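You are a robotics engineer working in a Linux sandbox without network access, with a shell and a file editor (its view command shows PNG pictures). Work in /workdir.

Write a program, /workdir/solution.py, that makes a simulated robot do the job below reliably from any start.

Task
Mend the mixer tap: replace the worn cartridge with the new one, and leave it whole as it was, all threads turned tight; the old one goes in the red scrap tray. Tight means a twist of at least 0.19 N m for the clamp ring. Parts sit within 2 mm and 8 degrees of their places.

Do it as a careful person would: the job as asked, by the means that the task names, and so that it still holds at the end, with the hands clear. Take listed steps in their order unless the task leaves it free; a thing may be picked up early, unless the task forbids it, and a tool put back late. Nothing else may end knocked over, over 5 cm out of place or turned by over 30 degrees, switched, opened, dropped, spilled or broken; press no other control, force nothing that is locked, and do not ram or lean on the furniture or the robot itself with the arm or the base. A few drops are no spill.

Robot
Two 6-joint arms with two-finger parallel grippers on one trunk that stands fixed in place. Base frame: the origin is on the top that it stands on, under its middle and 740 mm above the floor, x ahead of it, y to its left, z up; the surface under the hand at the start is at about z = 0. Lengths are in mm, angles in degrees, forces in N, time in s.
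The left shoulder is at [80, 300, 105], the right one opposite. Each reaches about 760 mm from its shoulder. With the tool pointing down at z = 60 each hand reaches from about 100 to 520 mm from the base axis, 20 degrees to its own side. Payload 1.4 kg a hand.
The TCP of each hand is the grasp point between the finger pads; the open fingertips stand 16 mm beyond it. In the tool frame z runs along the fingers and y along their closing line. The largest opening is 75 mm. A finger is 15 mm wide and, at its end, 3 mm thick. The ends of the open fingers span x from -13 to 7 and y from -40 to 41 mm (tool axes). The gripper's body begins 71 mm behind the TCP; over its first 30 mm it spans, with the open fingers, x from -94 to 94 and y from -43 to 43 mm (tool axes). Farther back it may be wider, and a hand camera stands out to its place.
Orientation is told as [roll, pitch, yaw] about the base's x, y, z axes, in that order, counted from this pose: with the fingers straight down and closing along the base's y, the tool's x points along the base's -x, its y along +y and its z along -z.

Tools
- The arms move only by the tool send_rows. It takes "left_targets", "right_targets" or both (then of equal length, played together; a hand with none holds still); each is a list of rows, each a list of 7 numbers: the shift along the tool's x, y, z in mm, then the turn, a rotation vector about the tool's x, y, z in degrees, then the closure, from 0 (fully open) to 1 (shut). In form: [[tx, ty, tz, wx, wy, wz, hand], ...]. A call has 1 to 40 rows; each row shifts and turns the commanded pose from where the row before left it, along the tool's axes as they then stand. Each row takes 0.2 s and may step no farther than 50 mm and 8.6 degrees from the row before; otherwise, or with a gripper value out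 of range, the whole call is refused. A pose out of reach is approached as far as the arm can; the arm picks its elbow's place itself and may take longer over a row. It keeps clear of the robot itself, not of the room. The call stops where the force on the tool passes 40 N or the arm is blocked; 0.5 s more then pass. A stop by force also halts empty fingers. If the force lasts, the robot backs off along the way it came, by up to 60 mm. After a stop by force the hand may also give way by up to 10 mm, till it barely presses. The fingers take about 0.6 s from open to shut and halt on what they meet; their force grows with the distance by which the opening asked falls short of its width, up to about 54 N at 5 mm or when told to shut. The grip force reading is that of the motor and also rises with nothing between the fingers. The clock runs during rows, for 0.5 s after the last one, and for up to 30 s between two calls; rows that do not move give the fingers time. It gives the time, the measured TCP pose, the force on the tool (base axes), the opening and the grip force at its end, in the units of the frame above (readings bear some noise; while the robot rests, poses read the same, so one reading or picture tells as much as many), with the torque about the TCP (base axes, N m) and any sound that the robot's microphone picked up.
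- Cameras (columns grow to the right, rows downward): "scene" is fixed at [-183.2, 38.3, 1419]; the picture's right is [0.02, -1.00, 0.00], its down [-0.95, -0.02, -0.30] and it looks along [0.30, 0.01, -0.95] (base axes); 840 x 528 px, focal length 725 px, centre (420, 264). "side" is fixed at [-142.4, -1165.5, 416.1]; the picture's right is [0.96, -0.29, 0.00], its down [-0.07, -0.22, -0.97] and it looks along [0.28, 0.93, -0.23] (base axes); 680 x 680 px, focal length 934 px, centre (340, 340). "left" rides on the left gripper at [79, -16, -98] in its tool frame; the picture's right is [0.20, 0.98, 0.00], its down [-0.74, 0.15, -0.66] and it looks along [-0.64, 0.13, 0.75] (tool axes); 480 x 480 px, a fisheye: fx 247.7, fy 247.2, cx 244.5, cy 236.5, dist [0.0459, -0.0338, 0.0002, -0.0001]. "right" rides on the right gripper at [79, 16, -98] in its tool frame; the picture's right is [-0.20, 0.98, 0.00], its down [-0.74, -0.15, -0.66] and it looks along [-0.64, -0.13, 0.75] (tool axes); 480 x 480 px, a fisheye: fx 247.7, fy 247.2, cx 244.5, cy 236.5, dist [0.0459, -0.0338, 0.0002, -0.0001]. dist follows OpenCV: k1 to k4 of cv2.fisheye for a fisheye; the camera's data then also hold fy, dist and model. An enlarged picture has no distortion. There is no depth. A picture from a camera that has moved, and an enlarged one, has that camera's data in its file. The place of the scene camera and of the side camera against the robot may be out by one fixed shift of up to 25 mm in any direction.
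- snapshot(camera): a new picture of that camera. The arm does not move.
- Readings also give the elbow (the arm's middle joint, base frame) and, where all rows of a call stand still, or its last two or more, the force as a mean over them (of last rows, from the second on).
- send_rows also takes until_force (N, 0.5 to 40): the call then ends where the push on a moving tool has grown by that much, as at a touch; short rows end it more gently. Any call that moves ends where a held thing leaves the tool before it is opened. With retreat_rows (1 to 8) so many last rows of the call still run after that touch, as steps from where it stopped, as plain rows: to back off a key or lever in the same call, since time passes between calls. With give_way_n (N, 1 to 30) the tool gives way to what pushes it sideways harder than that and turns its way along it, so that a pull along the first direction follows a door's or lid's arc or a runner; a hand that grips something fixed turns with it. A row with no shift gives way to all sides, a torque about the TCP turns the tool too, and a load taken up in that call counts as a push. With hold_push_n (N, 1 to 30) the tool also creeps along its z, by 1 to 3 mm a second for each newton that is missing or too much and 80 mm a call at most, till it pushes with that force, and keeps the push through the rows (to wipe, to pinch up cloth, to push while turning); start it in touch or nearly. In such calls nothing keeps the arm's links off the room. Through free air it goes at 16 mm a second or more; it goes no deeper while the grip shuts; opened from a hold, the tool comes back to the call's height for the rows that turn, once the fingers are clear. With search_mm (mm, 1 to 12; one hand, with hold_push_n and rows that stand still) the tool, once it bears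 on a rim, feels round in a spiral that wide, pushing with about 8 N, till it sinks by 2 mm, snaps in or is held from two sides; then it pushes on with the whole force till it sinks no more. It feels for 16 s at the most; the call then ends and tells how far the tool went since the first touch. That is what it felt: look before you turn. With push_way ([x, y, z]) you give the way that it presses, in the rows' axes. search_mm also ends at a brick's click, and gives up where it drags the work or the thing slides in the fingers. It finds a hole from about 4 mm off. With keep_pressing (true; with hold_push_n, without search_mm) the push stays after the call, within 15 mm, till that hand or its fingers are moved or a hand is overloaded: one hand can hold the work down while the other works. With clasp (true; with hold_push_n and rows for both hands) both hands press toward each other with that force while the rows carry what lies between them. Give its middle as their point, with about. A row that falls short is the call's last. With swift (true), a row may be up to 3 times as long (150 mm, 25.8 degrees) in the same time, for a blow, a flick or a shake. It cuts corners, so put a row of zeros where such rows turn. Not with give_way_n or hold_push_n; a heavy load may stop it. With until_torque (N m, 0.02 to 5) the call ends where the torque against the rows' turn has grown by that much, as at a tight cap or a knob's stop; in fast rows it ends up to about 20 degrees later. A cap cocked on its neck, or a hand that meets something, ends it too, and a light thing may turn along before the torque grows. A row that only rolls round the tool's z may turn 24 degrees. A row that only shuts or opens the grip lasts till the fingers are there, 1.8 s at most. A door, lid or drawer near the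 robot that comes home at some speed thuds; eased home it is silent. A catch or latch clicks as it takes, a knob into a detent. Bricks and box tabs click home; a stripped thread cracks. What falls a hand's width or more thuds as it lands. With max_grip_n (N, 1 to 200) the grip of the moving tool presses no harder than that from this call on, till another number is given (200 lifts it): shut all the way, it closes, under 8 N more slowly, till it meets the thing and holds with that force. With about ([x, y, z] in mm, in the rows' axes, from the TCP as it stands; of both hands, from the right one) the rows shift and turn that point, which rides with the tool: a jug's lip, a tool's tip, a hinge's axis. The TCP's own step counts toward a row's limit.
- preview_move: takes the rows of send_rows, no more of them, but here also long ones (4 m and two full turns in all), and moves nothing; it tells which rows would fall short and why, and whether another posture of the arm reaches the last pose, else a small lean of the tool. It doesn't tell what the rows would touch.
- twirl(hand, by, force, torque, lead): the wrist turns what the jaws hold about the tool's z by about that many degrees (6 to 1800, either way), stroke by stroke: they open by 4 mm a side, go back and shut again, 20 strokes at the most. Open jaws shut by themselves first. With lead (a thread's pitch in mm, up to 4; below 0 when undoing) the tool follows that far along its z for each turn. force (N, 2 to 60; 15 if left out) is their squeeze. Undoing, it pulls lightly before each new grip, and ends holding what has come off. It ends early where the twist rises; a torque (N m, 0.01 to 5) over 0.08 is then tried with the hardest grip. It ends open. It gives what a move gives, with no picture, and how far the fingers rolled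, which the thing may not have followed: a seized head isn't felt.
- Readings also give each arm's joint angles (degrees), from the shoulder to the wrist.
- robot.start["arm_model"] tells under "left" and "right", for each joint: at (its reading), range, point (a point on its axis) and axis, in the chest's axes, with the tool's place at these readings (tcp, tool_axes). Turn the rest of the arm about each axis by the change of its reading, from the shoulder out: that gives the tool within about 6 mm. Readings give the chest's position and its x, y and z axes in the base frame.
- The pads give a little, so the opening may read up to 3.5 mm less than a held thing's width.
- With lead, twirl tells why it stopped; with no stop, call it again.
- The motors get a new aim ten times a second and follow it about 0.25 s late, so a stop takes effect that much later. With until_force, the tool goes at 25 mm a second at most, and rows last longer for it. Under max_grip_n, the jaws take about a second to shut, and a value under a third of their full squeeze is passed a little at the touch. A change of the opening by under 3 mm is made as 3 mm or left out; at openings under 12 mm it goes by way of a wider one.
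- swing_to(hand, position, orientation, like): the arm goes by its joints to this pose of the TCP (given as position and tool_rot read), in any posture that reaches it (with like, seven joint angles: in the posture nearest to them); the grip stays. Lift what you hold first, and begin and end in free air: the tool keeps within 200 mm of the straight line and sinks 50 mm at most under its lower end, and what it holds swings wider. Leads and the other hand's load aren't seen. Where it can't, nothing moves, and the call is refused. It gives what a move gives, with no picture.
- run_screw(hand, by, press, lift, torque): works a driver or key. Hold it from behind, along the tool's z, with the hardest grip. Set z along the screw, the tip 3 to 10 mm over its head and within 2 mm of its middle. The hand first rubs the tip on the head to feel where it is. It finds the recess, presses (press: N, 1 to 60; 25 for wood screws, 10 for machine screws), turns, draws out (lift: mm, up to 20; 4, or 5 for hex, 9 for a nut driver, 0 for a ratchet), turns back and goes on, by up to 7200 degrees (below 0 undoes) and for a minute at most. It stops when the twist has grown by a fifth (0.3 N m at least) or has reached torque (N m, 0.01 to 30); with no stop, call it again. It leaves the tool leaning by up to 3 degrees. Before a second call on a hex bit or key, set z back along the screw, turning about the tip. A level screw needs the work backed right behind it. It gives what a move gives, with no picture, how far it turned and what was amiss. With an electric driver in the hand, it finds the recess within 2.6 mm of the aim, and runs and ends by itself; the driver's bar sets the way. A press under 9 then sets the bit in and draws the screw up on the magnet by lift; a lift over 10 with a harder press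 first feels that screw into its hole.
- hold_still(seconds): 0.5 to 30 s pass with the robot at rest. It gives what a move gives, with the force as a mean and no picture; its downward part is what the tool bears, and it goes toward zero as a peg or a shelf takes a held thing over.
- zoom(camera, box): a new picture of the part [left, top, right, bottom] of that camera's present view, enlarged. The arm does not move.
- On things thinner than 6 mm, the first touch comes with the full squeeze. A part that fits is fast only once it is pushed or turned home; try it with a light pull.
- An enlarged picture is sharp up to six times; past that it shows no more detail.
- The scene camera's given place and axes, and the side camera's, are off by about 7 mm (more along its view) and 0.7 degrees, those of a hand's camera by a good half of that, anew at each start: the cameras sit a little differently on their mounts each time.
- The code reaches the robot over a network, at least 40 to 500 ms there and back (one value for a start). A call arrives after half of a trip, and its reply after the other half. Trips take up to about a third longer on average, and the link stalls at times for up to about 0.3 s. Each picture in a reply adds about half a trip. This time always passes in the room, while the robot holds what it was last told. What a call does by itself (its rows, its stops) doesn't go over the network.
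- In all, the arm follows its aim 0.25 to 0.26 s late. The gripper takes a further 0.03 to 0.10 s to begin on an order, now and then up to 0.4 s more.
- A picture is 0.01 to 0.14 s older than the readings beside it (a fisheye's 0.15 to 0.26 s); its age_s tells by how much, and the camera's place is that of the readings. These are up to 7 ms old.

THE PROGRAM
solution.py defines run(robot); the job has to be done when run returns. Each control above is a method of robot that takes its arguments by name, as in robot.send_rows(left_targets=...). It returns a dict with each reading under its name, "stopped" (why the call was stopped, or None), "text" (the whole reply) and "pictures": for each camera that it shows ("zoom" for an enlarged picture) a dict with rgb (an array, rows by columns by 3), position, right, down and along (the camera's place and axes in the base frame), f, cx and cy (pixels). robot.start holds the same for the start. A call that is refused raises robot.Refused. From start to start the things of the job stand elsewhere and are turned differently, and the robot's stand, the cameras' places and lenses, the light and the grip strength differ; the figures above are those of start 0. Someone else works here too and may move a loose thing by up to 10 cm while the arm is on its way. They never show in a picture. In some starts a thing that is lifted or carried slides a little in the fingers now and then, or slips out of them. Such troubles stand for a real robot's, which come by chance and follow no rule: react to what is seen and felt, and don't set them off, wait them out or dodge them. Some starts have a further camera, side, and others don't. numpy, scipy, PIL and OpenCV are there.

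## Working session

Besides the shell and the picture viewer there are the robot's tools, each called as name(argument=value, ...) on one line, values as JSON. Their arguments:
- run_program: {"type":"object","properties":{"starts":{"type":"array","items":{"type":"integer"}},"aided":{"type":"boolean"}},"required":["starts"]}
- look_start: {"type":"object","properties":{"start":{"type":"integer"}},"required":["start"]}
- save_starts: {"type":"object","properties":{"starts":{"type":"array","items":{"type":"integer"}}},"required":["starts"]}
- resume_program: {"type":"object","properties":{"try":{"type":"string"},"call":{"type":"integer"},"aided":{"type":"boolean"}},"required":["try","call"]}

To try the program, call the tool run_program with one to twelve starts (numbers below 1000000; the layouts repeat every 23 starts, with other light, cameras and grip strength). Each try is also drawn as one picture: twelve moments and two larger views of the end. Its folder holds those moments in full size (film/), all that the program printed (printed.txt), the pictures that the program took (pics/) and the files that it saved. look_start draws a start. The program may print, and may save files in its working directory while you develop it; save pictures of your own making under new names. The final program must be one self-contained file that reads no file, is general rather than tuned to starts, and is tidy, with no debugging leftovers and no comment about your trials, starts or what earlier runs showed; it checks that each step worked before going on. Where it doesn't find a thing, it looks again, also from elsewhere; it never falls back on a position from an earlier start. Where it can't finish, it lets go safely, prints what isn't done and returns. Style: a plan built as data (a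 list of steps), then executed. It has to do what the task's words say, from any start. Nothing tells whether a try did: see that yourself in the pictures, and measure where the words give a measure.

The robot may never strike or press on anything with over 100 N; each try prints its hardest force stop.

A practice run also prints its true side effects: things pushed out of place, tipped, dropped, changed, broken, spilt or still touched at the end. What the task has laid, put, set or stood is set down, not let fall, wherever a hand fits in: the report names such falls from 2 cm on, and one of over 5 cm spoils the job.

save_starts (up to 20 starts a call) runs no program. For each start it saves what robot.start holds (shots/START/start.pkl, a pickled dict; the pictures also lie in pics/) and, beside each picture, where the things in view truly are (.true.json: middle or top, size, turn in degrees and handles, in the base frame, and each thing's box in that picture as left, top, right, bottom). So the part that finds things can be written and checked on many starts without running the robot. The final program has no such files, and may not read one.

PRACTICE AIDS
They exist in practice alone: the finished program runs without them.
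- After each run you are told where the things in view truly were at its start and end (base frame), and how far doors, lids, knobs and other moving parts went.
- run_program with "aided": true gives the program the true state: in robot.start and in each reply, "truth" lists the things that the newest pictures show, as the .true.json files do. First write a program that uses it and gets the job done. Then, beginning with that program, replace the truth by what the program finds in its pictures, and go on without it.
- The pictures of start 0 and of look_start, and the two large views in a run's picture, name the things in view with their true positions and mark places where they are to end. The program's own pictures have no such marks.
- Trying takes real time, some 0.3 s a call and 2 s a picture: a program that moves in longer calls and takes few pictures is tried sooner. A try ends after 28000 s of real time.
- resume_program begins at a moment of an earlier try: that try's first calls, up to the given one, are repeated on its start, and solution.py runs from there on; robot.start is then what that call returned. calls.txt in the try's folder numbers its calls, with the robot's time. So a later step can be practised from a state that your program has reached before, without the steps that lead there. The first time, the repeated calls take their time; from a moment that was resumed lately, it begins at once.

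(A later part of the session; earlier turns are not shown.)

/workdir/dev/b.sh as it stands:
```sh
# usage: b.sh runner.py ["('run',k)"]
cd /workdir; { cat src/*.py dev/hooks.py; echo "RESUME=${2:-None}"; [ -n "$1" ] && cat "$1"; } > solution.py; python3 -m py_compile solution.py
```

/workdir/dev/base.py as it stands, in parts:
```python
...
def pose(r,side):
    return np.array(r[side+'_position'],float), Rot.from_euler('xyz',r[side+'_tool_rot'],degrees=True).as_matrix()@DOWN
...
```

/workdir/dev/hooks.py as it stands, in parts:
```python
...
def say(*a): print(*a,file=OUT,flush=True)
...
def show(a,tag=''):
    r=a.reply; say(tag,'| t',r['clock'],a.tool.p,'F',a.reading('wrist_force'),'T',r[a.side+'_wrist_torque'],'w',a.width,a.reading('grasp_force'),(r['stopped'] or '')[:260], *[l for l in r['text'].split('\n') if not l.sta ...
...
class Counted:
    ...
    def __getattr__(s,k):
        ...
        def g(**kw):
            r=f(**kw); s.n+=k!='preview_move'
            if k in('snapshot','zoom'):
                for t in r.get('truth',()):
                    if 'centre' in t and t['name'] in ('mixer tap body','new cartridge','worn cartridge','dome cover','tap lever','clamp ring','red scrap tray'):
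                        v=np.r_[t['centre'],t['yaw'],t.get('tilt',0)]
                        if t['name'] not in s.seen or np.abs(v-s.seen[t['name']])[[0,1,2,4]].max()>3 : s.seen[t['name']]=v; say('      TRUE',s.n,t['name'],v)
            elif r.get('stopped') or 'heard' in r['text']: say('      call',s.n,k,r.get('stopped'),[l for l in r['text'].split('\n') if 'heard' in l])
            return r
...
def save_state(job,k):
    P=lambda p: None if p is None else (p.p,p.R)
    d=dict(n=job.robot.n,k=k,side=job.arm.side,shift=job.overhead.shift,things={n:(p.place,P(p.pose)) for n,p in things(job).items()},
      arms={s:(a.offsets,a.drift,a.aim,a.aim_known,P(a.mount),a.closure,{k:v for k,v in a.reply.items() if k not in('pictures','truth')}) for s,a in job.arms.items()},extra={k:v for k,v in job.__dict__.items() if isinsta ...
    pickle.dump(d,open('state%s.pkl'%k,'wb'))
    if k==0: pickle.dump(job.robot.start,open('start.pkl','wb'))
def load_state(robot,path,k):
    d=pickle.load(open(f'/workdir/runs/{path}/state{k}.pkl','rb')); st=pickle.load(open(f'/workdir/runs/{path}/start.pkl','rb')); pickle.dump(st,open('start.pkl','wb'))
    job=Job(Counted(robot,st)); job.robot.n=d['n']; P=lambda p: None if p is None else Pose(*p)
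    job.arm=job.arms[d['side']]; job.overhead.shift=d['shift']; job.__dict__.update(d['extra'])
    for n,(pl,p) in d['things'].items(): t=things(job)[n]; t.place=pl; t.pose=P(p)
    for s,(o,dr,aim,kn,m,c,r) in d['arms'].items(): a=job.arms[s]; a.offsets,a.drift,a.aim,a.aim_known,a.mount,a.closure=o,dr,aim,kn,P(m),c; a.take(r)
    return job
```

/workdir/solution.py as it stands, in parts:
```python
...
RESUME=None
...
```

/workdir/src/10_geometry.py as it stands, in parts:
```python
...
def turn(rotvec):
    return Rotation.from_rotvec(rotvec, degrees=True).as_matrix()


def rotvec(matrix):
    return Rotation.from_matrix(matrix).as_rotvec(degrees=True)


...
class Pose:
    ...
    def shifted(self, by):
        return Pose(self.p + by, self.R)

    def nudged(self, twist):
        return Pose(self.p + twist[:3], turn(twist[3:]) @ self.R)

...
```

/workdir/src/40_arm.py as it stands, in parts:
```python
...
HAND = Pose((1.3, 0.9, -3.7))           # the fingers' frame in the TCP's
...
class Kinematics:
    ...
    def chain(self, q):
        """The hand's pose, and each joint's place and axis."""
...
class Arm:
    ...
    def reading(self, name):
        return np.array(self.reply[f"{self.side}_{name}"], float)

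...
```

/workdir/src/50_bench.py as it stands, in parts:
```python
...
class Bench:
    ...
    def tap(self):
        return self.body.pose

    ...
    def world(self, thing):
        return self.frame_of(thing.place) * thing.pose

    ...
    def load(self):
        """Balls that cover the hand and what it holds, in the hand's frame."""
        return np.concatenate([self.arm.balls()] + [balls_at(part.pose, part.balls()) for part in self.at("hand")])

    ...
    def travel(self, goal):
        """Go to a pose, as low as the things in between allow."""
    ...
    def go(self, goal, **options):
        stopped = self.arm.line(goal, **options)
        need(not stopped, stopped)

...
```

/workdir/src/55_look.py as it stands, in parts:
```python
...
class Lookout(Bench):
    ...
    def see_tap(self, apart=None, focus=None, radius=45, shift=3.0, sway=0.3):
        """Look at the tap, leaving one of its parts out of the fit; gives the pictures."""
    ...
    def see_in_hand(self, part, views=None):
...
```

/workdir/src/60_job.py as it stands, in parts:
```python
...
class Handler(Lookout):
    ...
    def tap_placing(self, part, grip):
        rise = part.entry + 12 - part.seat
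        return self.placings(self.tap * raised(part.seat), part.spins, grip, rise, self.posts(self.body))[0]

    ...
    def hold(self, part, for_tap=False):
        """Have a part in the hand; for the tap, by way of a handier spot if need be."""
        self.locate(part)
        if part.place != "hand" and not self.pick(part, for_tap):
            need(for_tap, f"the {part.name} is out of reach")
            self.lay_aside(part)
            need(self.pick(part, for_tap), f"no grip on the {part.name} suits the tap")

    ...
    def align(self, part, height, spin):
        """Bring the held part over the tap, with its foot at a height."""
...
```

```bash
cd /workdir && cat src/30_fit.py
```

```text
# ---------------------------------------------------------------- fitting shapes to pictures

CAMERA_AXES = ("right", "down", "along")


def camera_pose(picture):
    return Pose(picture["position"], Rotation.from_matrix(np.array([picture[k] for k in CAMERA_AXES]).T).as_matrix())


class View:
    """One picture with its camera."""
    BINS = 12

    def __init__(self, picture, shift=0.0):
        self.rgb = np.asarray(picture["rgb"])
        self.eye = np.array(picture["position"], float) + shift
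        self.axes = np.array([picture[k] for k in CAMERA_AXES], float)
        self.f = np.array([picture["f"], picture.get("fy", picture["f"])], float)
        self.centre = np.array([picture["cx"], picture["cy"]], float) - 0.5
        self.dist = np.array(picture["dist"]) if picture.get("model") == "fisheye" else None
        self.size = np.array(self.rgb.shape[1::-1])

    def _bend(self, angle):
        return angle * (1 + sum(k * angle ** (2 * i + 2) for i, k in enumerate(self.dist)))

    def pixel(self, points):
        c = (np.asarray(points, float) - self.eye) @ self.axes.T
        if self.dist is None:
            return self.centre + self.f * c[..., :2] / np.maximum(c[..., 2:], 1e-3)
        r = np.linalg.norm(c[..., :2], axis=-1, keepdims=True) + 1e-9
        return self.centre + self.f * c[..., :2] / r * self._bend(np.arctan2(r, c[..., 2:]))

    def ray(self, pixels):
        q = (np.asarray(pixels, float) - self.centre) / self.f
        if self.dist is not None:
            r = np.linalg.norm(q, axis=-1, keepdims=True) + 1e-9
            angles = np.linspace(0, 1.4, 400)
            q = q / r * np.tan(np.interp(r, self._bend(angles), angles))
        return unit(np.concatenate([q, np.ones_like(q[..., :1])], axis=-1) @ self.axes)

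    def on_level(self, pixels, z):
        ray = self.ray(pixels)
        return self.eye + ray * (z - self.eye[2]) / np.minimum(ray[..., 2:], -1e-3)

    def shows(self, pixels, border=3):
        inside = ((pixels > border) & (pixels < self.size - 1 - border)).all(axis=-1)
        if self.dist is not None:
            inside &= np.linalg.norm(pixels - self.centre, axis=-1) < 1.06 * self.f[0]
        return inside

    def colours(self, pixels):
        u = np.asarray(pixels, np.float32).reshape(-1, pixels.shape[-2], 2)
        found = cv2.remap(self.smooth, u[..., 0], u[..., 1], cv2.INTER_CUBIC, borderMode=cv2.BORDER_REPLICATE)
        return found.reshape(*pixels.shape[:-1], 3)

    def scale(self, point):
        """Pixels per mm at a point."""
        ray = unit(point - self.eye)
        a = unit(np.cross(ray, self.axes[0]))
        ends = self.pixel(np.array([point + a, point + np.cross(ray, a)])) - self.pixel(point)
        return float(np.linalg.norm(ends, axis=1).mean())

    @cached_property
    def smooth(self):
        return cv2.GaussianBlur(self.rgb.astype(np.float32), (0, 0), 0.8)

    @cached_property
    def slopes(self):
        """Every pixel's edge strength and direction."""
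        soft = cv2.GaussianBlur(self.smooth, (0, 0), 0.7)
        gx, gy = (cv2.Scharr(soft, cv2.CV_32F, a, 1 - a) / 32 for a in (1, 0))
        xx, yy, xy = (np.einsum("ijk,ijk->ij", a, b) for a, b in ((gx, gx), (gy, gy), (gx, gy)))
        return np.sqrt((xx + yy + np.hypot(xx - yy, 2 * xy)) / 2), np.arctan2(2 * xy, xx - yy) / 2

    @cached_property
    def faint(self):
        """The least edge strength that stands out from the grain."""
        return max(2.5, 2.5 * float(np.percentile(self.slopes[0][self.smooth[..., 1] > 20], 35)))

    @cached_property
    def gaps(self):
        """For each edge direction, every pixel's distance to the nearest such edge."""
        strength, angle = self.slopes
        dx, dy = ((16 * strength * f(angle)).astype(np.int16) for f in (np.cos, np.sin))
        edge = cv2.Canny(dx, dy, 16 * self.faint, 32 * self.faint, L2gradient=True) > 0
        blank = np.ones((self.BINS, *edge.shape), np.uint8)
        blank[:, edge] = np.abs(wrap(np.degrees(angle[edge]) - 180 * np.arange(self.BINS)[:, None] / self.BINS, 180)) > 18
        return np.array([cv2.distanceTransform(layer, cv2.DIST_L2, 3) for layer in blank])


class Outline:
    """The visible edge points of a placed model in one view, and how they move with its pose."""

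    def __init__(self, view, shapes, pose, screens, spacing):
        model = Placed(shapes, pose)
        self.view, self.scale = view, view.scale(pose.p)
        parts = [(p, t, np.full(len(p), i)) for i, shape in enumerate(shapes)
                 for p, t in Placed([shape], pose).edges(view.eye, max(0.6, spacing / self.scale))]
        points, tangents, part = (np.concatenate(a) for a in zip(*parts))
        keep = view.shows(view.pixel(points))
        keep[keep] = ~model.hides(points[keep], view.eye, -0.12)
        for screen in screens:
            keep[keep] = ~screen.hides(points[keep], view.eye, 0.8)
        self.points, self.part, self.keep = points[keep], part[keep], keep
        self.at = view.pixel(self.points)
        rate = np.stack([(view.pixel(self.points + 0.01 * e) - self.at) / 0.01 for e in (X, Y, Z)], axis=-1)
        along = unit(np.einsum("nij,nj->ni", rate, tangents[keep]))
        self.normal = np.c_[-along[:, 1], along[:, 0]]
        spin = np.stack([np.cross(e, self.points - pose.p) for e in (X, Y, Z)], axis=-1) * np.pi / 180
        self.rate = np.concatenate([rate, rate @ spin], axis=-1)
        self.across = np.einsum("ni,nij->nj", self.normal, self.rate)

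    def gaps(self, twists):
        """Distance of each point from a like edge, for each of many twists."""
        bins = np.round(np.arctan2(self.normal[:, 1], self.normal[:, 0]) / np.pi * View.BINS).astype(int) % View.BINS
        u, v = (np.clip(self.at[:, k] + twists @ self.rate[:, k].T + 0.5, 0, self.view.size[k] - 1).astype(int)
                for k in (0, 1))
        return self.view.gaps[bins, v, u]

    def offsets(self, reach):
        """How far along its normal the nearest edge lies from each point (nan for none)."""
        if not len(self.at):
            return np.zeros(0)
        steps = np.arange(-reach - 1, reach + 1.01, 0.5)
        along = np.c_[self.normal[:, 1], -self.normal[:, 0]]
        line = self.at[:, None] + self.normal[:, None] * steps[:, None]
        profile = np.mean([self.view.colours(line + k * along[:, None]) for k in (-1.3, 0, 1.3)], axis=0)
        slope = np.linalg.norm(profile[:, 2:] - profile[:, :-2], axis=-1)
        a, b, c = slope[:, :-2], slope[:, 1:-1], slope[:, 2:]
        peak = (b >= a) & (b > c) & (b > self.view.faint)
        where = steps[2:-2] + 0.25 * (a - c) / np.minimum(a - 2 * b + c, -1e-6)
        merit = np.where(peak, np.sqrt(b) * np.exp(-(where / reach) ** 2 * 2), 0)
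        best = merit.argmax(axis=1)
        rows = np.arange(len(best))
        return np.where(merit[rows, best] > 0, where[rows, best], np.nan)


def doubt(pose, shift, lean=0.0, spin=0.0, sway=0.0, pivot=None, axes=np.eye(3)):
    """Covariance of a pose: shift and lean along and about the axes, spin about its own z, sway about a pivot."""
    spread = np.zeros((6, 10))
    spread[:3, :3] = axes * shift
    spread[3:, 3:6] = axes * lean
    spread[3:, 6] = pose.R[:, 2] * spin
    if sway:
        spread[3:, 7:] = np.eye(3) * sway
        spread[:3, 7:] = np.cross(np.eye(3), pose.p - pivot).T * np.radians(sway)
    return spread @ spread.T + 1e-6 * np.eye(6)


class Fit:
    """A pose found in pictures, with the share of its edges that were seen (all, and shape by shape)."""

    def __init__(self, pose, cov, outlines, count):
        self.pose, self.cov, self.outlines = pose, cov, outlines
        met = np.concatenate([np.abs(o.offsets(3)) < max(1.0, 0.22 * o.scale) for o in outlines])
        part = np.concatenate([o.part for o in outlines])
        self.points = len(met)
        self.share = float(met.sum() / (len(met) + 5))
        self.shares = [float(met[part == i].sum() / ((part == i).sum() + 1)) for i in range(count)]


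def search_pose(views, shapes, pose, cov, screens, rng):
    """Cross-entropy search for the pose whose outline lies on the pictures' edges."""
    centre, weight = pose, np.linalg.inv(cov)
    mean, spread = np.zeros(6), cov
    for stage in range(12):
        if stage % 4 == 0:
            anchor = mean
            outlines = [Outline(v, shapes, centre.nudged(anchor), screens, 9) for v in views]
            outlines = [o for o in outlines if len(o.at)]
            if not outlines:
                return pose
        twists = mean + rng.standard_normal((900 if stage else 3000, 6)) @ np.linalg.cholesky(spread).T
        merit = -0.5 * np.einsum("ni,ij,nj->n", twists, weight, twists)
        for o in outlines:
            blur = max(1.2, 0.45 * np.sqrt(np.einsum("ni,ij,nj->", o.across, spread, o.across) / len(o.at)))
            merit += 0.6 * (1 / (1 + (o.gaps(twists - anchor) / blur) ** 2)).sum(axis=1)
        elite = twists[np.argsort(-merit)[:70]]
        mean = elite.mean(axis=0)
        spread = 0.8 * np.cov(elite.T) + 0.2 * spread
    return centre.nudged(mean)


def refine_pose(views, shapes, pose, expected, cov, screens):
    """Robust least squares on the edges nearest to the outline."""
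    weight = np.linalg.inv(cov)
    for reach in (4, 3, 2.5):
        outlines = [Outline(v, shapes, pose, screens, 5) for v in views]
        across = np.concatenate([o.across for o in outlines])
        miss = np.concatenate([o.offsets(reach) for o in outlines])
        noise = np.concatenate([np.full(len(o.at), max(0.5, 0.1 * o.scale)) for o in outlines])
        seen = np.isfinite(miss)
        across, miss, noise, twist = across[seen], miss[seen], noise[seen], np.zeros(6)
        for _ in range(6):
            trust = 0.15 / (noise ** 2 + ((miss - across @ twist) * 2.5 / reach) ** 2)
            normal = across.T @ (across * trust[:, None]) + weight
            twist = np.linalg.solve(normal, across.T @ (miss * trust) + weight @ pose.twist_to(expected))
        pose = pose.nudged(twist)
    return Fit(pose, np.linalg.inv(normal), [Outline(v, shapes, pose, screens, 5) for v in views], len(shapes))


def fit_pose(views, shapes, expected, cov, screens=(), tries=2, near=None):
    """The best fit about an expected pose; near is a rough fit from which to start."""
    rng = np.random.default_rng(0)
    start, spread = expected, cov
    if near:
        start, spread = near.pose, np.linalg.inv(np.linalg.inv(near.cov) / 25 + np.linalg.inv(cov))
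    best = refine_pose(views, shapes, start, expected, cov, screens)
    for _ in range(0 if near and best.share > 0.8 else tries):
        fit = refine_pose(views, shapes, search_pose(views, shapes, start, spread, screens, rng), expected, cov, screens)
        best = max(best, fit, key=lambda f: f.share)
        if best.share > 0.8:
            break
    return best


def sweep(view, shapes, poses, reach, slack, screens):
    """Slide each pose by up to reach in x and y; gives (merit, pose) where its outline lies best on edges."""
    steps = np.arange(-reach, reach + slack, slack)
    twists = np.zeros((len(steps) ** 2, 6))
    twists[:, :2] = np.stack(np.meshgrid(steps, steps), axis=-1).reshape(-1, 2)
    found = []
    for pose in poses:
        outline = Outline(view, shapes, pose, screens, 3 * slack * view.scale(pose.p))
        if len(outline.at) > 20:
            merit = (1 / (1 + (outline.gaps(twists) / max(1.2, slack * outline.scale)) ** 2)).sum(axis=1)
            moved = outline.at.mean(axis=0) + outline.rate.mean(axis=0) @ twists[merit.argmax()]
            middle = outline.points.mean(axis=0)
            found.append((merit.max() / (len(outline.at) + 10), pose.shifted(view.on_level(moved, middle[2]) - view.on_level(outline.at.mean(axis=0), middle[2]))))
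    return sorted(found, key=lambda pair: -pair[0])
```

```bash
cd /workdir && grep -n "lifted\|gripped\|heard\|call .* send_rows" runs/020_start0/log.txt | cut -c1-220 | head -20; sed -n 83,125p runs/020_start0/log.txt | grep -v "^  #" | cut -c1-170 | head -24
cat > dev/e14.py <<'EOF'


DATA=[]
def rec(job,tag,look=False):
    a=job.arm; d=dict(tag=tag,aim=a.aim.copy(),q=a.angles.copy(),F=a.reading('wrist_force'),T=a.reading('wrist_torque'),tool=(a.tool.p,a.tool.R),offsets=a.offsets,drift=a.drift,jr=a.reading('joint angles'))
    if look:
        keep=job.tap; part=job.parts['new']; pk=part.pose
        try:
            job.see_in_hand(part, job.see_tap(focus=105, radius=48, sway=1.5))
            d['tap']=(job.tap.p,job.tap.R); d['part']=(part.pose.p,part.pose.R); d['tool']=(a.tool.p,a.tool.R)
            rel=job.tap.inv*job.world(part); say('rel',rel.p,rotvec(rel.R@turn(Z*-rel.yaw)),'tap',job.tap.p,rotvec(job.tap.R@turn(Z*-job.tap.yaw)))
        except Trouble as e: say(e); job.body.place='table'; part.place='hand'; part.pose=pk; job.body.pose=keep
    DATA.append(d); pickle.dump(DATA,open('data.pkl','wb')); show(a,tag)

def run(robot):
    job=load_state(robot,*RESUME); arm=job.arm; part=job.parts['new']
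    job.hold(part,for_tap=True)
    seat = job.tap_placing(part, part.pose.inv)[1]
    spin = (job.tap.inv * seat).yaw
    job.travel((seat * part.pose.inv).shifted(Z * (part.entry + 12 - part.seat)))
    job.align(part, part.mouth + 6, spin)
    save_state(job,'A'); say('A call',job.robot.n,spin)
    rec(job,'free',True)
    g=arm.goal
    for d in (10,20,30,34,38,42,46,50):
        job.go(g.shifted(-Z*d),pace=2); rec(job,'down%d'%d,d>=30)
    g=g.shifted(-Z*44); job.go(g,pace=2); rec(job,'base',True)
    for k,amp in enumerate((6,6,6,4,4,4)):
        for s in (1,-1):
            job.go(g.nudged(np.eye(6)[k]*amp*s),pace=2); rec(job,'n%d%+d'%(k,s),True)
    job.go(g,pace=2); rec(job,'base',True)
    job.go(g.shifted(Z*16),pace=2); rec(job,'eased',True)
EOF
sh dev/b.sh dev/e14.py "('020_start0',8)"
```

```text
49:gripped | t 95.3 [ 365.3 -108.5  148.4] F [0.2 0.5 0.6] T [-0.01, 0.0, -0.02] w 28.5 54.3 
50:      call 48 send_rows None ['heard: pop']
51:lifted | t 98.6 [ 364.2 -109.8  195.2] F [-2.1 -1.5 -2.2] T [0.04, 0.01, -0.01] w 28.5 54.4  heard: pop
59:      call 53 send_rows stopped in row 7 (right hand): the force on the tool changed by as much as was asked; the commanded pose now lies on the row's line, as far along as the tool got []
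71:gripped | t 139.0 [ 366.2 -113.3  115.4] F [-0.4 -0.2 -0.4] T [-0.16, -0.19, -0.07] w 50.1 53.6 
72:      call 69 send_rows None ['heard: pop']
73:lifted | t 143.1 [ 365.8 -114.2  178.7] F [-3.6 -0.1 -2. ] T [0.0, 0.0, -0.05] w 50.1 53.9  heard: pop
79:      call 74 send_rows stopped in row 9 (right hand): the force on the tool changed by as much as was asked; the commanded pose now lies on the row's line, as far along as the tool got []
134:gripped | t 376.1 [ 369.8 -111.3  123.5] F [ 0.3 -0.5 -0.6] T [-0.07, -0.07, -0.03] w 42.6 53.6 
135:lifted | t 379.8 [ 368.  -111.8  177.8] F [-3.  -1.5 -3.7] T [0.04, -0.03, -0.01] w 42.6 53.8 
141:      call 177 send_rows stopped in row 4 (right hand): the force on the tool changed by as much as was asked; the commanded pose now lies on the row's line, as far along as the tool got []
143:      call 178 send_rows stopped in row 3 (right hand): the force on the tool changed by as much as was asked; the commanded pose now lies on the row's line, as far along as the tool got []
145:      call 179 send_rows stopped in row 6 (right hand): the force on the tool changed by as much as was asked; the commanded pose now lies on the row's line, as far along as the tool got []
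157:gripped | t 425.2 [ 366.5 -106.2  148.4] F [-0.4  0.1  0.4] T [-0.04, 0.0, 0.05] w 8.1 53.9 
158:lifted | t 428.4 [ 369.2 -104.7  185.7] F [ 0.8 -0.1 -1.5] T [0.06, -0.03, -0.02] w 8.1 53.9 
167:      call 203 send_rows stopped in row 5 (right hand): the force on the tool changed by as much as was asked; the commanded pose now lies on the row's line, as far along as the tool got []
183:gripped | t 481.7 [ 141.1 -190.6   62.7] F [ 0.1  0.3 -0.1] T [0.01, -0.04, -0.03] w 8.1 53.9 
184:lifted | t 484.2 [ 139.9 -192.3   87.1] F [ 1.   0.8 -1.7] T [0.03, -0.04, 0.01] w 8.1 53.6 
236:gripped | t 576.5 [ 364.1 -107.3  148.6] F [-0.6 -0.8 -0.5] T [0.04, 0.05, 0.02] w 8.1 53.9 
237:lifted | t 579.8 [ 363.2 -108.5  192.6] F [-2.  -1.4 -2.3] T [0.04, -0.03, -0.01] w 8.1 53.8 
== 5 unscrew the clamp ring call 79 real 233 cpu 26
travel [ 367.2 -112.2  184.2] 21 level 180 spare 4
on ring | t 187.7 [ 370.5 -104.5  119.5] F [ 0.1  1.7 -0.8] T [0.03, -0.01, 0.07] w 42.6 54.2 
undone z 90.46 rise 3.3 | t 192.8 [ 375.4 -112.   122.7] F [ 0.9  1.  -0.8] T [0.09, -0.84, -0.07] w 42.6 53.5 
on ring | t 207.0 [ 370.6 -104.7  119.3] F [-0.1  0.7  0.5] T [0.11, -0.12, -0.01] w 42.6 54.3 
undone z 91.13 rise 3.7 | t 212.1 [ 376.3 -112.3  122.9] F [ 0.8  1.8 -3.6] T [0.16, -0.81, -0.07] w 42.9 54.1 
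on ring | t 226.2 [ 370.4 -104.   120.7] F [ 0.1 -1.1  0.7] T [0.17, -0.16, -0.04] w 42.6 53.9 
undone z 91.84 rise 3.1 | t 231.4 [ 375.7 -112.5  123.7] F [-2.9 -3.  -5.3] T [0.3, -0.89, -0.02] w 42.6 53.7 
on ring | t 246.2 [ 370.5 -103.5  121.8] F [0.8 1.4 0.2] T [-0.15, 0.16, 0.07] w 42.3 54.1 
undone z 92.47 rise 3.6 | t 251.2 [ 377.4 -113.6  125.4] F [-0.2  2.4 -4.4] T [0.14, -0.89, -0.1] w 42.3 53.6 
on ring | t 265.6 [ 371.  -103.9  122.5] F [1.2 0.9 0.4] T [-0.02, 0.0, 0.06] w 42.6 53.9 
undone z 93.13 rise 3.0 | t 270.7 [ 377.  -113.5  125.4] F [-1.  -0.3 -0.8] T [0.21, -0.91, -0.07] w 42.3 52.6 
on ring | t 284.8 [ 370.6 -103.4  121.8] F [-0.4  0.1  0.1] T [0.07, -0.23, 0.01] w 42.6 53.9 
undone z 93.79 rise 3.3 | t 289.9 [ 377.3 -113.3  125.2] F [-1.3 -0.1 -2.8] T [0.16, -0.96, -0.05] w 42.6 52.9 
      TRUE 135 clamp ring [ 371. -108.  115.  149.    0.]
on ring | t 304.5 [ 370.8 -103.4  123.6] F [-0.7  0.2  0. ] T [0.04, -0.1, 0.01] w 42.9 53.5 
undone z 94.38 rise 3.4 | t 309.6 [ 377.3 -113.6  127. ] F [0.2 2.1 0.1] T [0.12, -0.92, -0.12] w 42.9 53.5 
on ring | t 324.1 [ 371.1 -103.6  123.8] F [0.5 0.9 0.6] T [0.11, -0.08, 0.01] w 42.9 53.6 
undone z 95.52 rise 3.4 | t 329.2 [ 377.2 -112.9  127.2] F [ 0.1 -0.3 -3.1] T [0.38, -0.93, -0.06] w 42.9 54.3 
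on ring | t 343.2 [ 371.  -102.4  124.9] F [0.2 0.1 0.5] T [0.0, 0.04, -0.01] w 42.6 53.5 
undone z 95.74 rise 8.7 | t 348.3 [ 377.3 -111.2  133.6] F [ 2.9  1.  -0.7] T [0.0, 0.0, 0.0] w 42.3 53.2 
```

resume_program(try="020_start0", call=208, aided=true)

```text
start 0: the program crashed; ended at 472 s after 15 calls; force stops 0; side effects: mt new is still touched; picture: runs/021_start0/film.png
truly, at the start (base frame, mm): mixer tap body middle [343.0, -104.0, 58.0], turned -99.0 degrees; new cartridge middle [141.0, -197.0, 30.0], turned 145.0 degrees; dome cover middle [370.0, -108.0, 113.0], turned -99.0 degrees; tap lever middle [343.0, -104.0, 146.0], turned -99.0 degrees; scrap top [331.0, -265.0, 12.0], turned 91.0 degrees; red scrap tray middle [331.0, -265.0, 22.0], turned 91.0 degrees; mixer tap board middle [330.0, -120.0, 12.0], turned -90.0 degrees; mixer tap leaflet middle [639.0, 257.0, 133.0], turned -90.0 degrees; green t-shirt middle [361.0, -602.0, 32.0], its own corners (two of the hem, then the upper outer ends) [[365.0, -681.0, 1.0], [357.0, -609.0, 1.0], [459.0, -553.0, 1.0], [284.0, -657.0, 1.0]], the middle of its top edge [383.0, -518.0, 5.0], 20% lying open
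truly, at the end (base frame, mm): mixer tap body middle [344.0, -103.0, 58.0], turned -99.0 degrees; new cartridge middle [143.0, -200.0, 31.0], turned 146.0 degrees; clamp ring middle [346.0, 87.0, 21.0], turned -57.0 degrees; dome cover middle [449.0, -345.0, 25.0], turned -142.0 degrees; tap lever middle [210.0, -11.0, 23.0], turned -46.0 degrees; worn cartridge middle [331.0, -269.0, 42.0], turned -89.0 degrees; scrap top [332.0, -265.0, 12.0], turned 91.0 degrees; red scrap tray middle [332.0, -265.0, 22.0], turned 91.0 degrees; mixer tap board middle [331.0, -120.0, 12.0], turned -90.0 degrees; mixer tap leaflet middle [639.0, 257.0, 133.0], turned -90.0 degrees
truly, parts that move: fold-out airer turns from 0 (shut) to 90 (open) degrees: 0 at the start, 0 to 0 on the way, 0 at the end
Traceback (most recent call last):
  File "solution.py", line 1494, in run
    job.hold(part,for_tap=True)
    ~~~~~~~~^^^^^^^^^^^^^^^^^^^
  File "solution.py", line 1178, in hold
    if part.place != "hand" and not self.pick(part, for_tap):
                                    ~~~~~~~~~^^^^^^^^^^^^^^^
  File "solution.py", line 1166, in pick
    need(self.grips(part), f"the fingers missed the {part.name}")
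    ~~~~^^^^^^^^^^^^^^^^^^^^^^^^^^^^^^^^^^^^^^^^^^^^^^^^^^^^^^^^^
  File "solution.py", line 785, in need
    raise Trouble(trouble)
<run_path>.Trouble: the fingers missed the new cartridge
```

```bash
cd /workdir && cat runs/021_start0/log.txt | cut -c1-200; ls runs/021_start0 runs/021_start0/pics; cat runs/021_start0/calls.txt | tail -22 | cut -c1-200
```

```text
grip new cartridge ease 12.4 tilt 20 off -47
travel [ 138.4 -199.9   96. ] 30 level 0 spare 3
      TRUE 211 mixer tap body [ 344. -103.   58.  -99.    0.]
      TRUE 211 new cartridge [ 141. -197.   30.  145.    0.]
      TRUE 211 clamp ring [346.  87.  21. -57.   0.]
      TRUE 211 dome cover [ 449. -345.   25. -142.    0.]
      TRUE 211 tap lever [210. -11.  23. -46.   0.]
      TRUE 211 worn cartridge [ 331. -269.   42.  -89.    0.]
      TRUE 211 red scrap tray [ 332. -265.   22.   91.    0.]
  #1 new cartridge on table 0.88 n 831 moved [  1.8   4.5  -0.8  -0.   -0.4 -32.7]
slot -180 87.12862396240234 82.68805694580078
grip new cartridge ease 6.1 tilt 20 off -80
travel [ 140.7 -191.4   95.1] 10 level 0 spare 3
  #2 new cartridge on table 0.88 n 843 moved [ 0.2  0.2  0.1  0.1  0.1 -6. ]
slot -90 84.69767761230469 90.92071533203125
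  #3 new cartridge on table 0.91 n 859 moved [-0.4  0.4  0.1  0.   0.  -0.8]
slot -90 86.26728057861328 90.49771881103516
at grip [  0.4  -0.2 -13.8   0.3  -0.4   0. ]
gripped | t 471.6 [ 140.8 -189.3   76.3] F [ 0.2  0.3 -0.6] T [0.01, 0.01, -0.01] w 0.0 31.8 
runs/021_start0:
calls.txt
film
film.png
fit001.jpg
fit002.jpg
fit003.jpg
fits.pkl
log.txt
pics
printed.txt
solution.py
start.pkl

runs/021_start0/pics:
247_zoom.json
247_zoom.png
251_right.json
251_right.png
252_zoom.json
252_zoom.png
255_right.json
255_right.png
256_zoom.json
256_zoom.png
260_right.json
260_right.png
261_zoom.json
261_zoom.png
202 428.4 s send_rows
203 428.8 s zoom
204 436.9 s send_rows
205 437.2 s snapshot
206 437.8 s zoom
207 441.2 s send_rows
208 441.6 s zoom
209 443.6 s send_rows
210 444.1 s preview_move
211 452.6 s send_rows
212 452.9 s snapshot
213 453.7 s zoom
214 454.7 s preview_move
215 459.1 s send_rows
216 459.5 s snapshot
217 460.2 s zoom
218 463.6 s send_rows
219 465.6 s send_rows
220 466.0 s snapshot
221 466.6 s zoom
222 469.9 s send_rows
223 471.6 s send_rows
```

```bash
cd /workdir && grep -c preview runs/020_start0/calls.txt; sed -n 195,222p runs/020_start0/calls.txt | tr '\n' ';'; echo; grep -n preview runs/020_start0/calls.txt | head -20 | tr '\n' ';'; echo; sed -n 160,171p runs/020_start0/log.txt | cut -c1-200; python3 -c "
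import pickle
d=pickle.load(open('runs/020_start0/state8.pkl','rb')); print(d['n'], d['arms']['right'][-1]['clock'])"
```

```text
11
195 414.4 s zoom;196 417.5 s send_rows;197 419.5 s send_rows;198 419.8 s snapshot;199 420.4 s zoom;200 423.4 s send_rows;201 425.2 s send_rows;202 428.4 s send_rows;203 428.8 s zoom;204 436.9 s send_rows;205 437.2 s snapshot;206 437.8 s zoom;207 441.2 s send_rows;208 441.6 s zoom;209 445.0 s send_rows;210 446.9 s send_rows;211 448.5 s send_rows;212 449.6 s swing_to;213 451.0 s send_rows;214 451.4 s snapshot;215 452.1 s zoom;216 454.2 s send_rows;217 454.7 s preview_move;218 463.1 s send_rows;219 463.4 s snapshot;220 464.1 s zoom;221 465.0 s preview_move;222 469.5 s send_rows;
39:39 74.3 s preview_move;51:51 99.6 s preview_move;62:62 119.7 s preview_move;74:74 144.2 s preview_move;167:167 360.4 s preview_move;179:179 380.8 s preview_move;192:192 404.7 s preview_move;217:217 454.7 s preview_move;221:221 465.0 s preview_move;277:277 558.2 s preview_move;326:326 633.9 s preview_move;
  #66 worn cartridge in hand 0.93 n 558 moved [ 0.4  0.2 -0.1  0.2  0.3 -0. ]
travel [ 327.3 -272.8  129.1] 26 level 180 spare 3
      TRUE 198 worn cartridge [ 335. -273.   97.  -88.    0.]
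  #67 scrap tray on table 0.79 n 265 moved [-3.   6.1 -4.8 -0.1  0.3 -0.3]
travel [ 324.6 -266.5  114.3] 3 level 0 spare 3
      TRUE 201 worn cartridge [ 331. -269.   82.  -89.    1.]
  #68 worn cartridge in hand 0.93 n 557 moved [ 0.1 -0.  -0.1 -0.1  0.1 -0. ]
      call 203 send_rows stopped in row 5 (right hand): the force on the tool changed by as much as was asked; the commanded pose now lies on the row's line, as far along as the tool got []
down 2.7 | t 446.9 [ 324.8 -267.2   72.1] F [0.8 0.3 0.1] T [-0.01, -0.01, 0.0] w 8.1 53.9 stopped in row 5 (right hand): the force on the tool changed by as much as was asked; the commanded pose now 
      TRUE 207 worn cartridge [ 333. -268.   42.  -89.    0.]
  #69 worn cartridge on table 0.91 n 865 moved [ 0.2 -0.5  0.5 -0.2  0.  -1. ]
== 8 put the new cartridge in call 208 real 720 cpu 36
208 451.0
```

```bash
cd /workdir && sed -i "s/s.n+=k!='preview_move'/s.n+=1/" dev/hooks.py && sed -i "s/job=load_state(robot,\*RESUME); arm=job.arm/job=load_state(robot,*RESUME); job.robot.n=215; arm=job.arm/" dev/e14.py && sh dev/b.sh dev/e14.py "('020_start0',8)"
```

```text
(no output)
```

resume_program(try="020_start0", call=215, aided=true)

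```text
start 0: the program ran to its end; ended at 594 s after 101 calls; force stops 0; side effects: mt new is still touched; picture: runs/022_start0/film.png
truly, at the start (base frame, mm): mixer tap body middle [343.0, -104.0, 58.0], turned -99.0 degrees; new cartridge middle [141.0, -197.0, 30.0], turned 145.0 degrees; dome cover middle [370.0, -108.0, 113.0], turned -99.0 degrees; tap lever middle [343.0, -104.0, 146.0], turned -99.0 degrees; scrap top [331.0, -265.0, 12.0], turned 91.0 degrees; red scrap tray middle [331.0, -265.0, 22.0], turned 91.0 degrees; mixer tap board middle [330.0, -120.0, 12.0], turned -90.0 degrees; mixer tap leaflet middle [639.0, 257.0, 133.0], turned -90.0 degrees; green t-shirt middle [361.0, -602.0, 32.0], its own corners (two of the hem, then the upper outer ends) [[365.0, -681.0, 1.0], [357.0, -609.0, 1.0], [459.0, -553.0, 1.0], [284.0, -657.0, 1.0]], the middle of its top edge [383.0, -518.0, 5.0], 20% lying open
truly, at the end (base frame, mm): mixer tap body middle [345.0, -103.0, 58.0], turned -99.0 degrees; new cartridge middle [372.0, -107.0, 117.0], turned -100.0 degrees; clamp ring middle [346.0, 87.0, 21.0], turned -57.0 degrees; dome cover middle [449.0, -344.0, 25.0], turned -142.0 degrees; tap lever middle [210.0, -11.0, 23.0], turned -46.0 degrees; worn cartridge middle [333.0, -267.0, 42.0], turned -89.0 degrees; scrap top [332.0, -265.0, 12.0], turned 91.0 degrees; mixer tap board middle [331.0, -120.0, 12.0], turned -90.0 degrees; red scrap tray middle [332.0, -265.0, 22.0], turned 91.0 degrees; mixer tap leaflet middle [639.0, 257.0, 133.0], turned -90.0 degrees
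```

```bash
cd /workdir && grep -v "^  #\|TRUE" runs/022_start0/log.txt | tail -n +12 | cut -c1-150
cat > dev/t18.py <<'EOF'
import pickle,sys,glob,numpy as np
exec(''.join(open(f).read() for f in sorted(glob.glob('src/*.py'))))
np.set_printoptions(precision=2,suppress=True,linewidth=200)
D=pickle.load(open('runs/022_start0/data.pkl','rb')); st=pickle.load(open('runs/022_start0/start.pkl','rb'))
K=Kinematics(st,'right')
A=[];B=[]
for d in D:
    tool,pts,ax=K.chain(d['q']); tcp=(tool*HAND.inv).p
    tau=np.einsum('ij,ij->i',ax,np.cross((tcp-pts)/1000,d['F'])+d['T'])
    A.append(d['q']-d['aim']);B.append(tau)
    print(d['tag'].ljust(7),A[-1],tau)
A=np.array(A);B=np.array(B)
for j in range(6):
    c=np.polyfit(A[:,j],B[:,j],1); print(j,'K Nm/deg',c,'res',np.std(B[:,j]-np.polyval(c,A[:,j])))
EOF
python3 dev/t18.py
```

```text
align 106 [-0.5 -0.1 -4.5  0.7  0.  -0.1]
align 106 [ 1.2  0.9  3.   0.9 -0.6 -0.1]
align 106 [ 1.8  0.8  3.5  0.8 -0.6 -0.1]
align 106 [ 1.9  1.   2.8  0.7 -0.4 -0.1]
align 106 [ 1.2 -0.5  0.9  0.2 -0.2 -0.1]
A call 249 9.297782696088707e-15
rel [  1.1  -0.2 105.3] [ 0.1  0.  -0. ] tap [ 374.4 -108.8    8.1] [ 0.1 -0.   0. ]
free | t 519.9 [ 372.2 -114.8  176. ] F [ 0.8  0.  -0.4] T [-0.05, 0.01, 0.0] w 8.1 54.3 
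down10 | t 523.5 [ 373.3 -114.9  169.2] F [0.4 0.6 2.5] T [-0.01, 0.02, -0.01] w 8.1 54.0 
down20 | t 525.4 [ 372.7 -115.   166.6] F [0.4 0.1 5.6] T [-0.03, 0.08, 0.01] w 8.1 54.2 
rel [-0.2 -0.5 89.7] [-0.8  1.1  0. ] tap [ 374.4 -108.8    7. ] [ 0.1  0.  -0. ]
down30 | t 527.3 [ 372.2 -115.4  159. ] F [ 0.8 -0.5  6.3] T [-0.08, 0.11, 0.04] w 8.1 53.9 
rel [-0.1 -0.4 84.8] [-0.9  1.   0. ] tap [ 374.2 -108.7    7. ] [ 0.1 -0.   0. ]
down34 | t 530.0 [ 372.  -115.3  154.2] F [0.7 1.2 6.6] T [-0.05, 0.08, 0.02] w 8.1 54.0 
rel [-0.4 -0.6 82.2] [-1.2  1.3  0. ] tap [ 374.1 -108.6    6.8] [ 0.1  0.  -0. ]
down38 | t 532.9 [ 371.9 -115.3  151.3] F [0.2 0.8 6.4] T [-0.02, 0.07, -0.01] w 8.1 53.8 
rel [-0.4 -0.4 79. ] [-0.8  1.1  0. ] tap [ 374.4 -108.4    6.6] [ 0.1  0.  -0. ]
down42 | t 535.8 [ 372.3 -115.1  148.1] F [-0.1 -0.4  6.6] T [-0.04, 0.09, -0.01] w 8.1 54.0 
rel [-0.6 -0.4 78.3] [-1.   1.5  0. ] tap [ 374.  -108.8    6.7] [ 0.1  0.  -0. ]
down46 | t 538.6 [ 371.8 -115.7  147.3] F [-0.1  0.7  9.4] T [-0.16, 0.22, 0.02] w 8.1 54.0 
rel [-0.6 -0.6 78.4] [-1.5  1.7  0. ] tap [ 373.9 -108.6    6.1] [ 0.1  0.  -0. ]
down50 | t 541.9 [ 371.6 -115.7  146.7] F [ 0.1 -0.6 11.2] T [-0.21, 0.25, 0.06] w 8.1 54.4 
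rel [-0.5 -0.5 78.3] [-1.3  1.6  0. ] tap [ 374.  -108.6    6.4] [ 0.1  0.  -0. ]
base | t 545.4 [ 371.7 -115.6  147. ] F [-0.5  0.2  5.9] T [-0.08, 0.1, 0.0] w 8.1 53.8 
rel [-0.3 -0.4 78.2] [-1.   0.6  0. ] tap [ 374.6 -108.8    6.2] [ 0.1 -0.  -0. ]
n0+1 | t 549.0 [ 372.9 -115.7  146.8] F [-4.4 -1.8  3.9] T [-0.07, 0.08, 0.01] w 8.1 54.3 
rel [-0.5 -0.5 78.4] [-1.7  1.6  0. ] tap [ 373.4 -107.2    6.8] [ 0.1  0.  -0. ]
n0-1 | t 552.6 [ 370.8 -114.6  147.4] F [1.1 0.2 7.9] T [-0.09, 0.19, -0.02] w 8.1 53.8 
rel [-0.5 -0.5 78.3] [-1.3  1.5  0. ] tap [ 373.1 -106.7    6.2] [ 0.1  0.  -0. ]
n1+1 | t 556.4 [ 370.8 -113.8  146.8] F [-2.5 -3.9  4.4] T [-0.07, 0.09, 0.02] w 8.1 54.0 
rel [-0.5 -0.6 78.4] [-1.8  1.3  0. ] tap [ 374.2 -109.4    6.8] [ 0.1 -0.  -0. ]
n1-1 | t 560.0 [ 372.1 -116.8  147.4] F [-0.5  0.8  5.3] T [-0.13, 0.12, -0.06] w 8.1 53.6 
rel [-0.4 -0.4 78.3] [-1.4  0.8  0. ] tap [ 373.9 -107.6    6.7] [ 0.1 -0.   0. ]
n2+1 | t 563.5 [ 371.9 -114.9  147.3] F [-2.6 -1.2  0.7] T [0.04, 0.01, 0.01] w 8.1 54.0 
rel [-0.4 -0.6 78.4] [-1.9  1.2  0. ] tap [ 374.  -108.1    6.3] [ 0.1 -0.   0. ]
n2-1 | t 567.3 [ 371.7 -115.6  146.9] F [ 0.3  0.1 10.3] T [-0.16, 0.19, 0.0] w 8.1 54.3 
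rel [-0.5 -1.  78.9] [-4.3  0.8  0. ] tap [ 374.5 -108.1    6.6] [ 0.2 -0.  -0. ]
n3+1 | t 570.9 [ 372.4 -118.1  147.3] F [ 0.7 -0.5  5.3] T [-0.18, 0.12, -0.1] w 8.1 53.9 
rel [-0.6 -0.4 78.3] [ 0.3  1.4 -0. ] tap [ 373.8 -108.4    6.2] [-0.2 -0.1 -0. ]
n3-1 | t 574.0 [ 371.8 -113.   147. ] F [-2.8 -1.5  3.4] T [0.07, 0.06, 0.03] w 8.1 54.2 
rel [ 0.   0.  78.3] [-0.2 -1.3 -0. ] tap [ 374.1 -108.3    6.2] [ 0.2  0.1 -0. ]
n4+1 | t 576.9 [ 374.5 -115.4  146.9] F [-1.1  0.7  3.3] T [-0.07, -0.09, -0.06] w 8.1 54.0 
rel [-0.5 -0.4 78.9] [-2.1  3.4  0.1] tap [ 374.2 -107.9    6.8] [-0.1 -0.2 -0. ]
n4-1 | t 579.8 [ 369.3 -115.1  147.7] F [ 1.5 -0.1  7.6] T [-0.09, 0.28, 0.02] w 8.1 53.7 
rel [-0.5 -0.4 78.4] [-1.2  1.7  0. ] tap [ 374.4 -108.6    6.5] [ 0.1  0.  -0. ]
n5+1 | t 582.5 [ 372.2 -115.8  147.1] F [-4.2 -1.1  4.1] T [-0.07, -0.01, -0.13] w 8.1 53.8 
rel [-0.9 -0.3 78.3] [-1.2  1.1  0. ] tap [ 373.9 -108.     6.8] [ 0. -0.  0.]
n5-1 | t 585.7 [ 372.  -115.   147.3] F [0.7 1.1 6.7] T [-0.1, 0.15, 0.11] w 8.1 53.8 
rel [-0.5 -0.6 78.3] [-1.3  1.2  0. ] tap [ 374.6 -108.3    6.5] [ 0.1 -0.  -0. ]
base | t 588.5 [ 372.4 -115.3  147.1] F [-1.2 -0.4  7.2] T [-0.13, 0.16, -0.09] w 8.1 54.3 
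rel [-0.2 -0.8 78.4] [-1.1  0.1  0. ] tap [ 374.7 -108.2    7.8] [ 0.1 -0.1  0. ]
eased | t 592.8 [ 373.4 -114.7  148.6] F [-1.9 -0.9 -3.1] T [0.04, -0.07, -0.04] w 8.1 54.4 
free    [ 0.33  0.2   0.53 -0.03  0.31  0.06] [-0.16  0.23  0.03 -0.11  0.11 -0.04]
down10  [ 0.33  0.26 -0.32  0.57  0.34  0.04] [ 0.1  -0.79 -0.84 -0.26 -0.09 -0.  ]
down20  [ 0.36 -0.47 -1.07  1.08  0.36  0.12] [-0.04 -1.82 -1.68 -0.31 -0.09 -0.01]
down30  [ 0.35 -0.8  -1.15  1.15  0.38  0.13] [-0.27 -2.01 -1.87 -0.32  0.04 -0.06]
down34  [ 0.28 -0.82 -0.95  1.04  0.33  0.14] [ 0.25 -2.11 -2.16 -0.55 -0.22 -0.03]
down38  [ 0.28 -1.   -0.94  1.01  0.35  0.11] [ 0.2  -2.11 -2.   -0.42 -0.22  0.01]
down42  [ 0.25 -0.94 -1.22  1.32  0.28  0.06] [-0.11 -2.19 -1.86 -0.2  -0.07  0.02]
down46  [ 0.18 -1.35 -1.41  1.52  0.2   0.04] [ 0.25 -2.95 -2.68 -0.33 -0.25  0.03]
down50  [ 0.19 -1.58 -1.92  2.    0.16  0.06] [-0.14 -3.55 -3.09 -0.28 -0.06 -0.02]
base    [ 0.19 -1.66 -0.53  0.69  0.16  0.06] [ 0.16 -1.92 -1.62 -0.14 -0.16  0.04]
n0+1    [ 0.38 -1.96 -0.14  1.23  0.02  0.48] [ 0.32 -1.48 -0.1   1.01 -0.18  0.18]
n0-1    [-0.22 -0.83 -1.53  0.66 -0.22 -0.42] [-0.18 -2.45 -2.46 -0.51 -0.08  0.01]
n1+1    [-0.42 -2.15  0.11  0.76 -0.12 -0.48] [-0.68 -1.62 -0.38  0.84  0.26  0.07]
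n1-1    [ 0.64 -1.05 -1.21  0.58 -0.25  0.84] [ 0.28 -1.66 -1.46 -0.13 -0.19  0.1 ]
n2+1    [-0.04 -1.38  0.51 -0.25 -0.44  0.03] [ 0.15 -0.4   0.37  0.63 -0.11  0.1 ]
n2-1    [-0.09 -1.72 -1.7   1.84 -0.47 -0.05] [-0.03 -3.28 -3.   -0.43 -0.14  0.02]
n3+1    [ 0.11 -1.08 -1.4   1.72  0.87  0.16] [-0.39 -1.61 -1.55 -0.23  0.13  0.07]
n3-1    [-0.39 -1.85 -0.21  0.02 -1.84 -0.1 ] [ 0.13 -1.32 -0.35  0.6  -0.18  0.1 ]
n4+1    [ 0.26 -1.97 -0.14 -0.4   0.79  0.51] [ 0.37 -1.22 -0.9  -0.05 -0.15  0.06]
n4-1    [-0.28 -0.77 -1.84  2.49 -1.31  0.18] [-0.31 -2.25 -2.39 -0.51 -0.03 -0.01]
n5+1    [ 0.11 -2.04  0.01 -0.08  0.26  0.94] [ 0.36 -1.6  -0.36  0.79 -0.18  0.26]
n5-1    [ 0.01 -1.01 -1.4   1.53 -0.38 -0.86] [ 0.31 -2.07 -2.13 -0.48 -0.24 -0.09]
base    [-0.02 -1.49 -0.72  0.61 -0.08  0.9 ] [ 0.02 -2.34 -1.76  0.08 -0.12  0.16]
eased   [-0.02 -0.08  0.82 -0.74 -0.15  0.45] [0.06 0.88 1.29 0.58 0.03 0.09]
0 K Nm/deg [ 0.44 -0.02] res 0.23619788203272907
1 K Nm/deg [ 0.63 -1.02] res 0.8849005295271327
2 K Nm/deg [ 1.35 -0.37] res 0.3591766121516647
3 K Nm/deg [-0.32  0.25] res 0.3986588639529529
4 K Nm/deg [ 0.03 -0.09] res 0.12380853727176731
5 K Nm/deg [0.13 0.03] res 0.05923676854579974
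```

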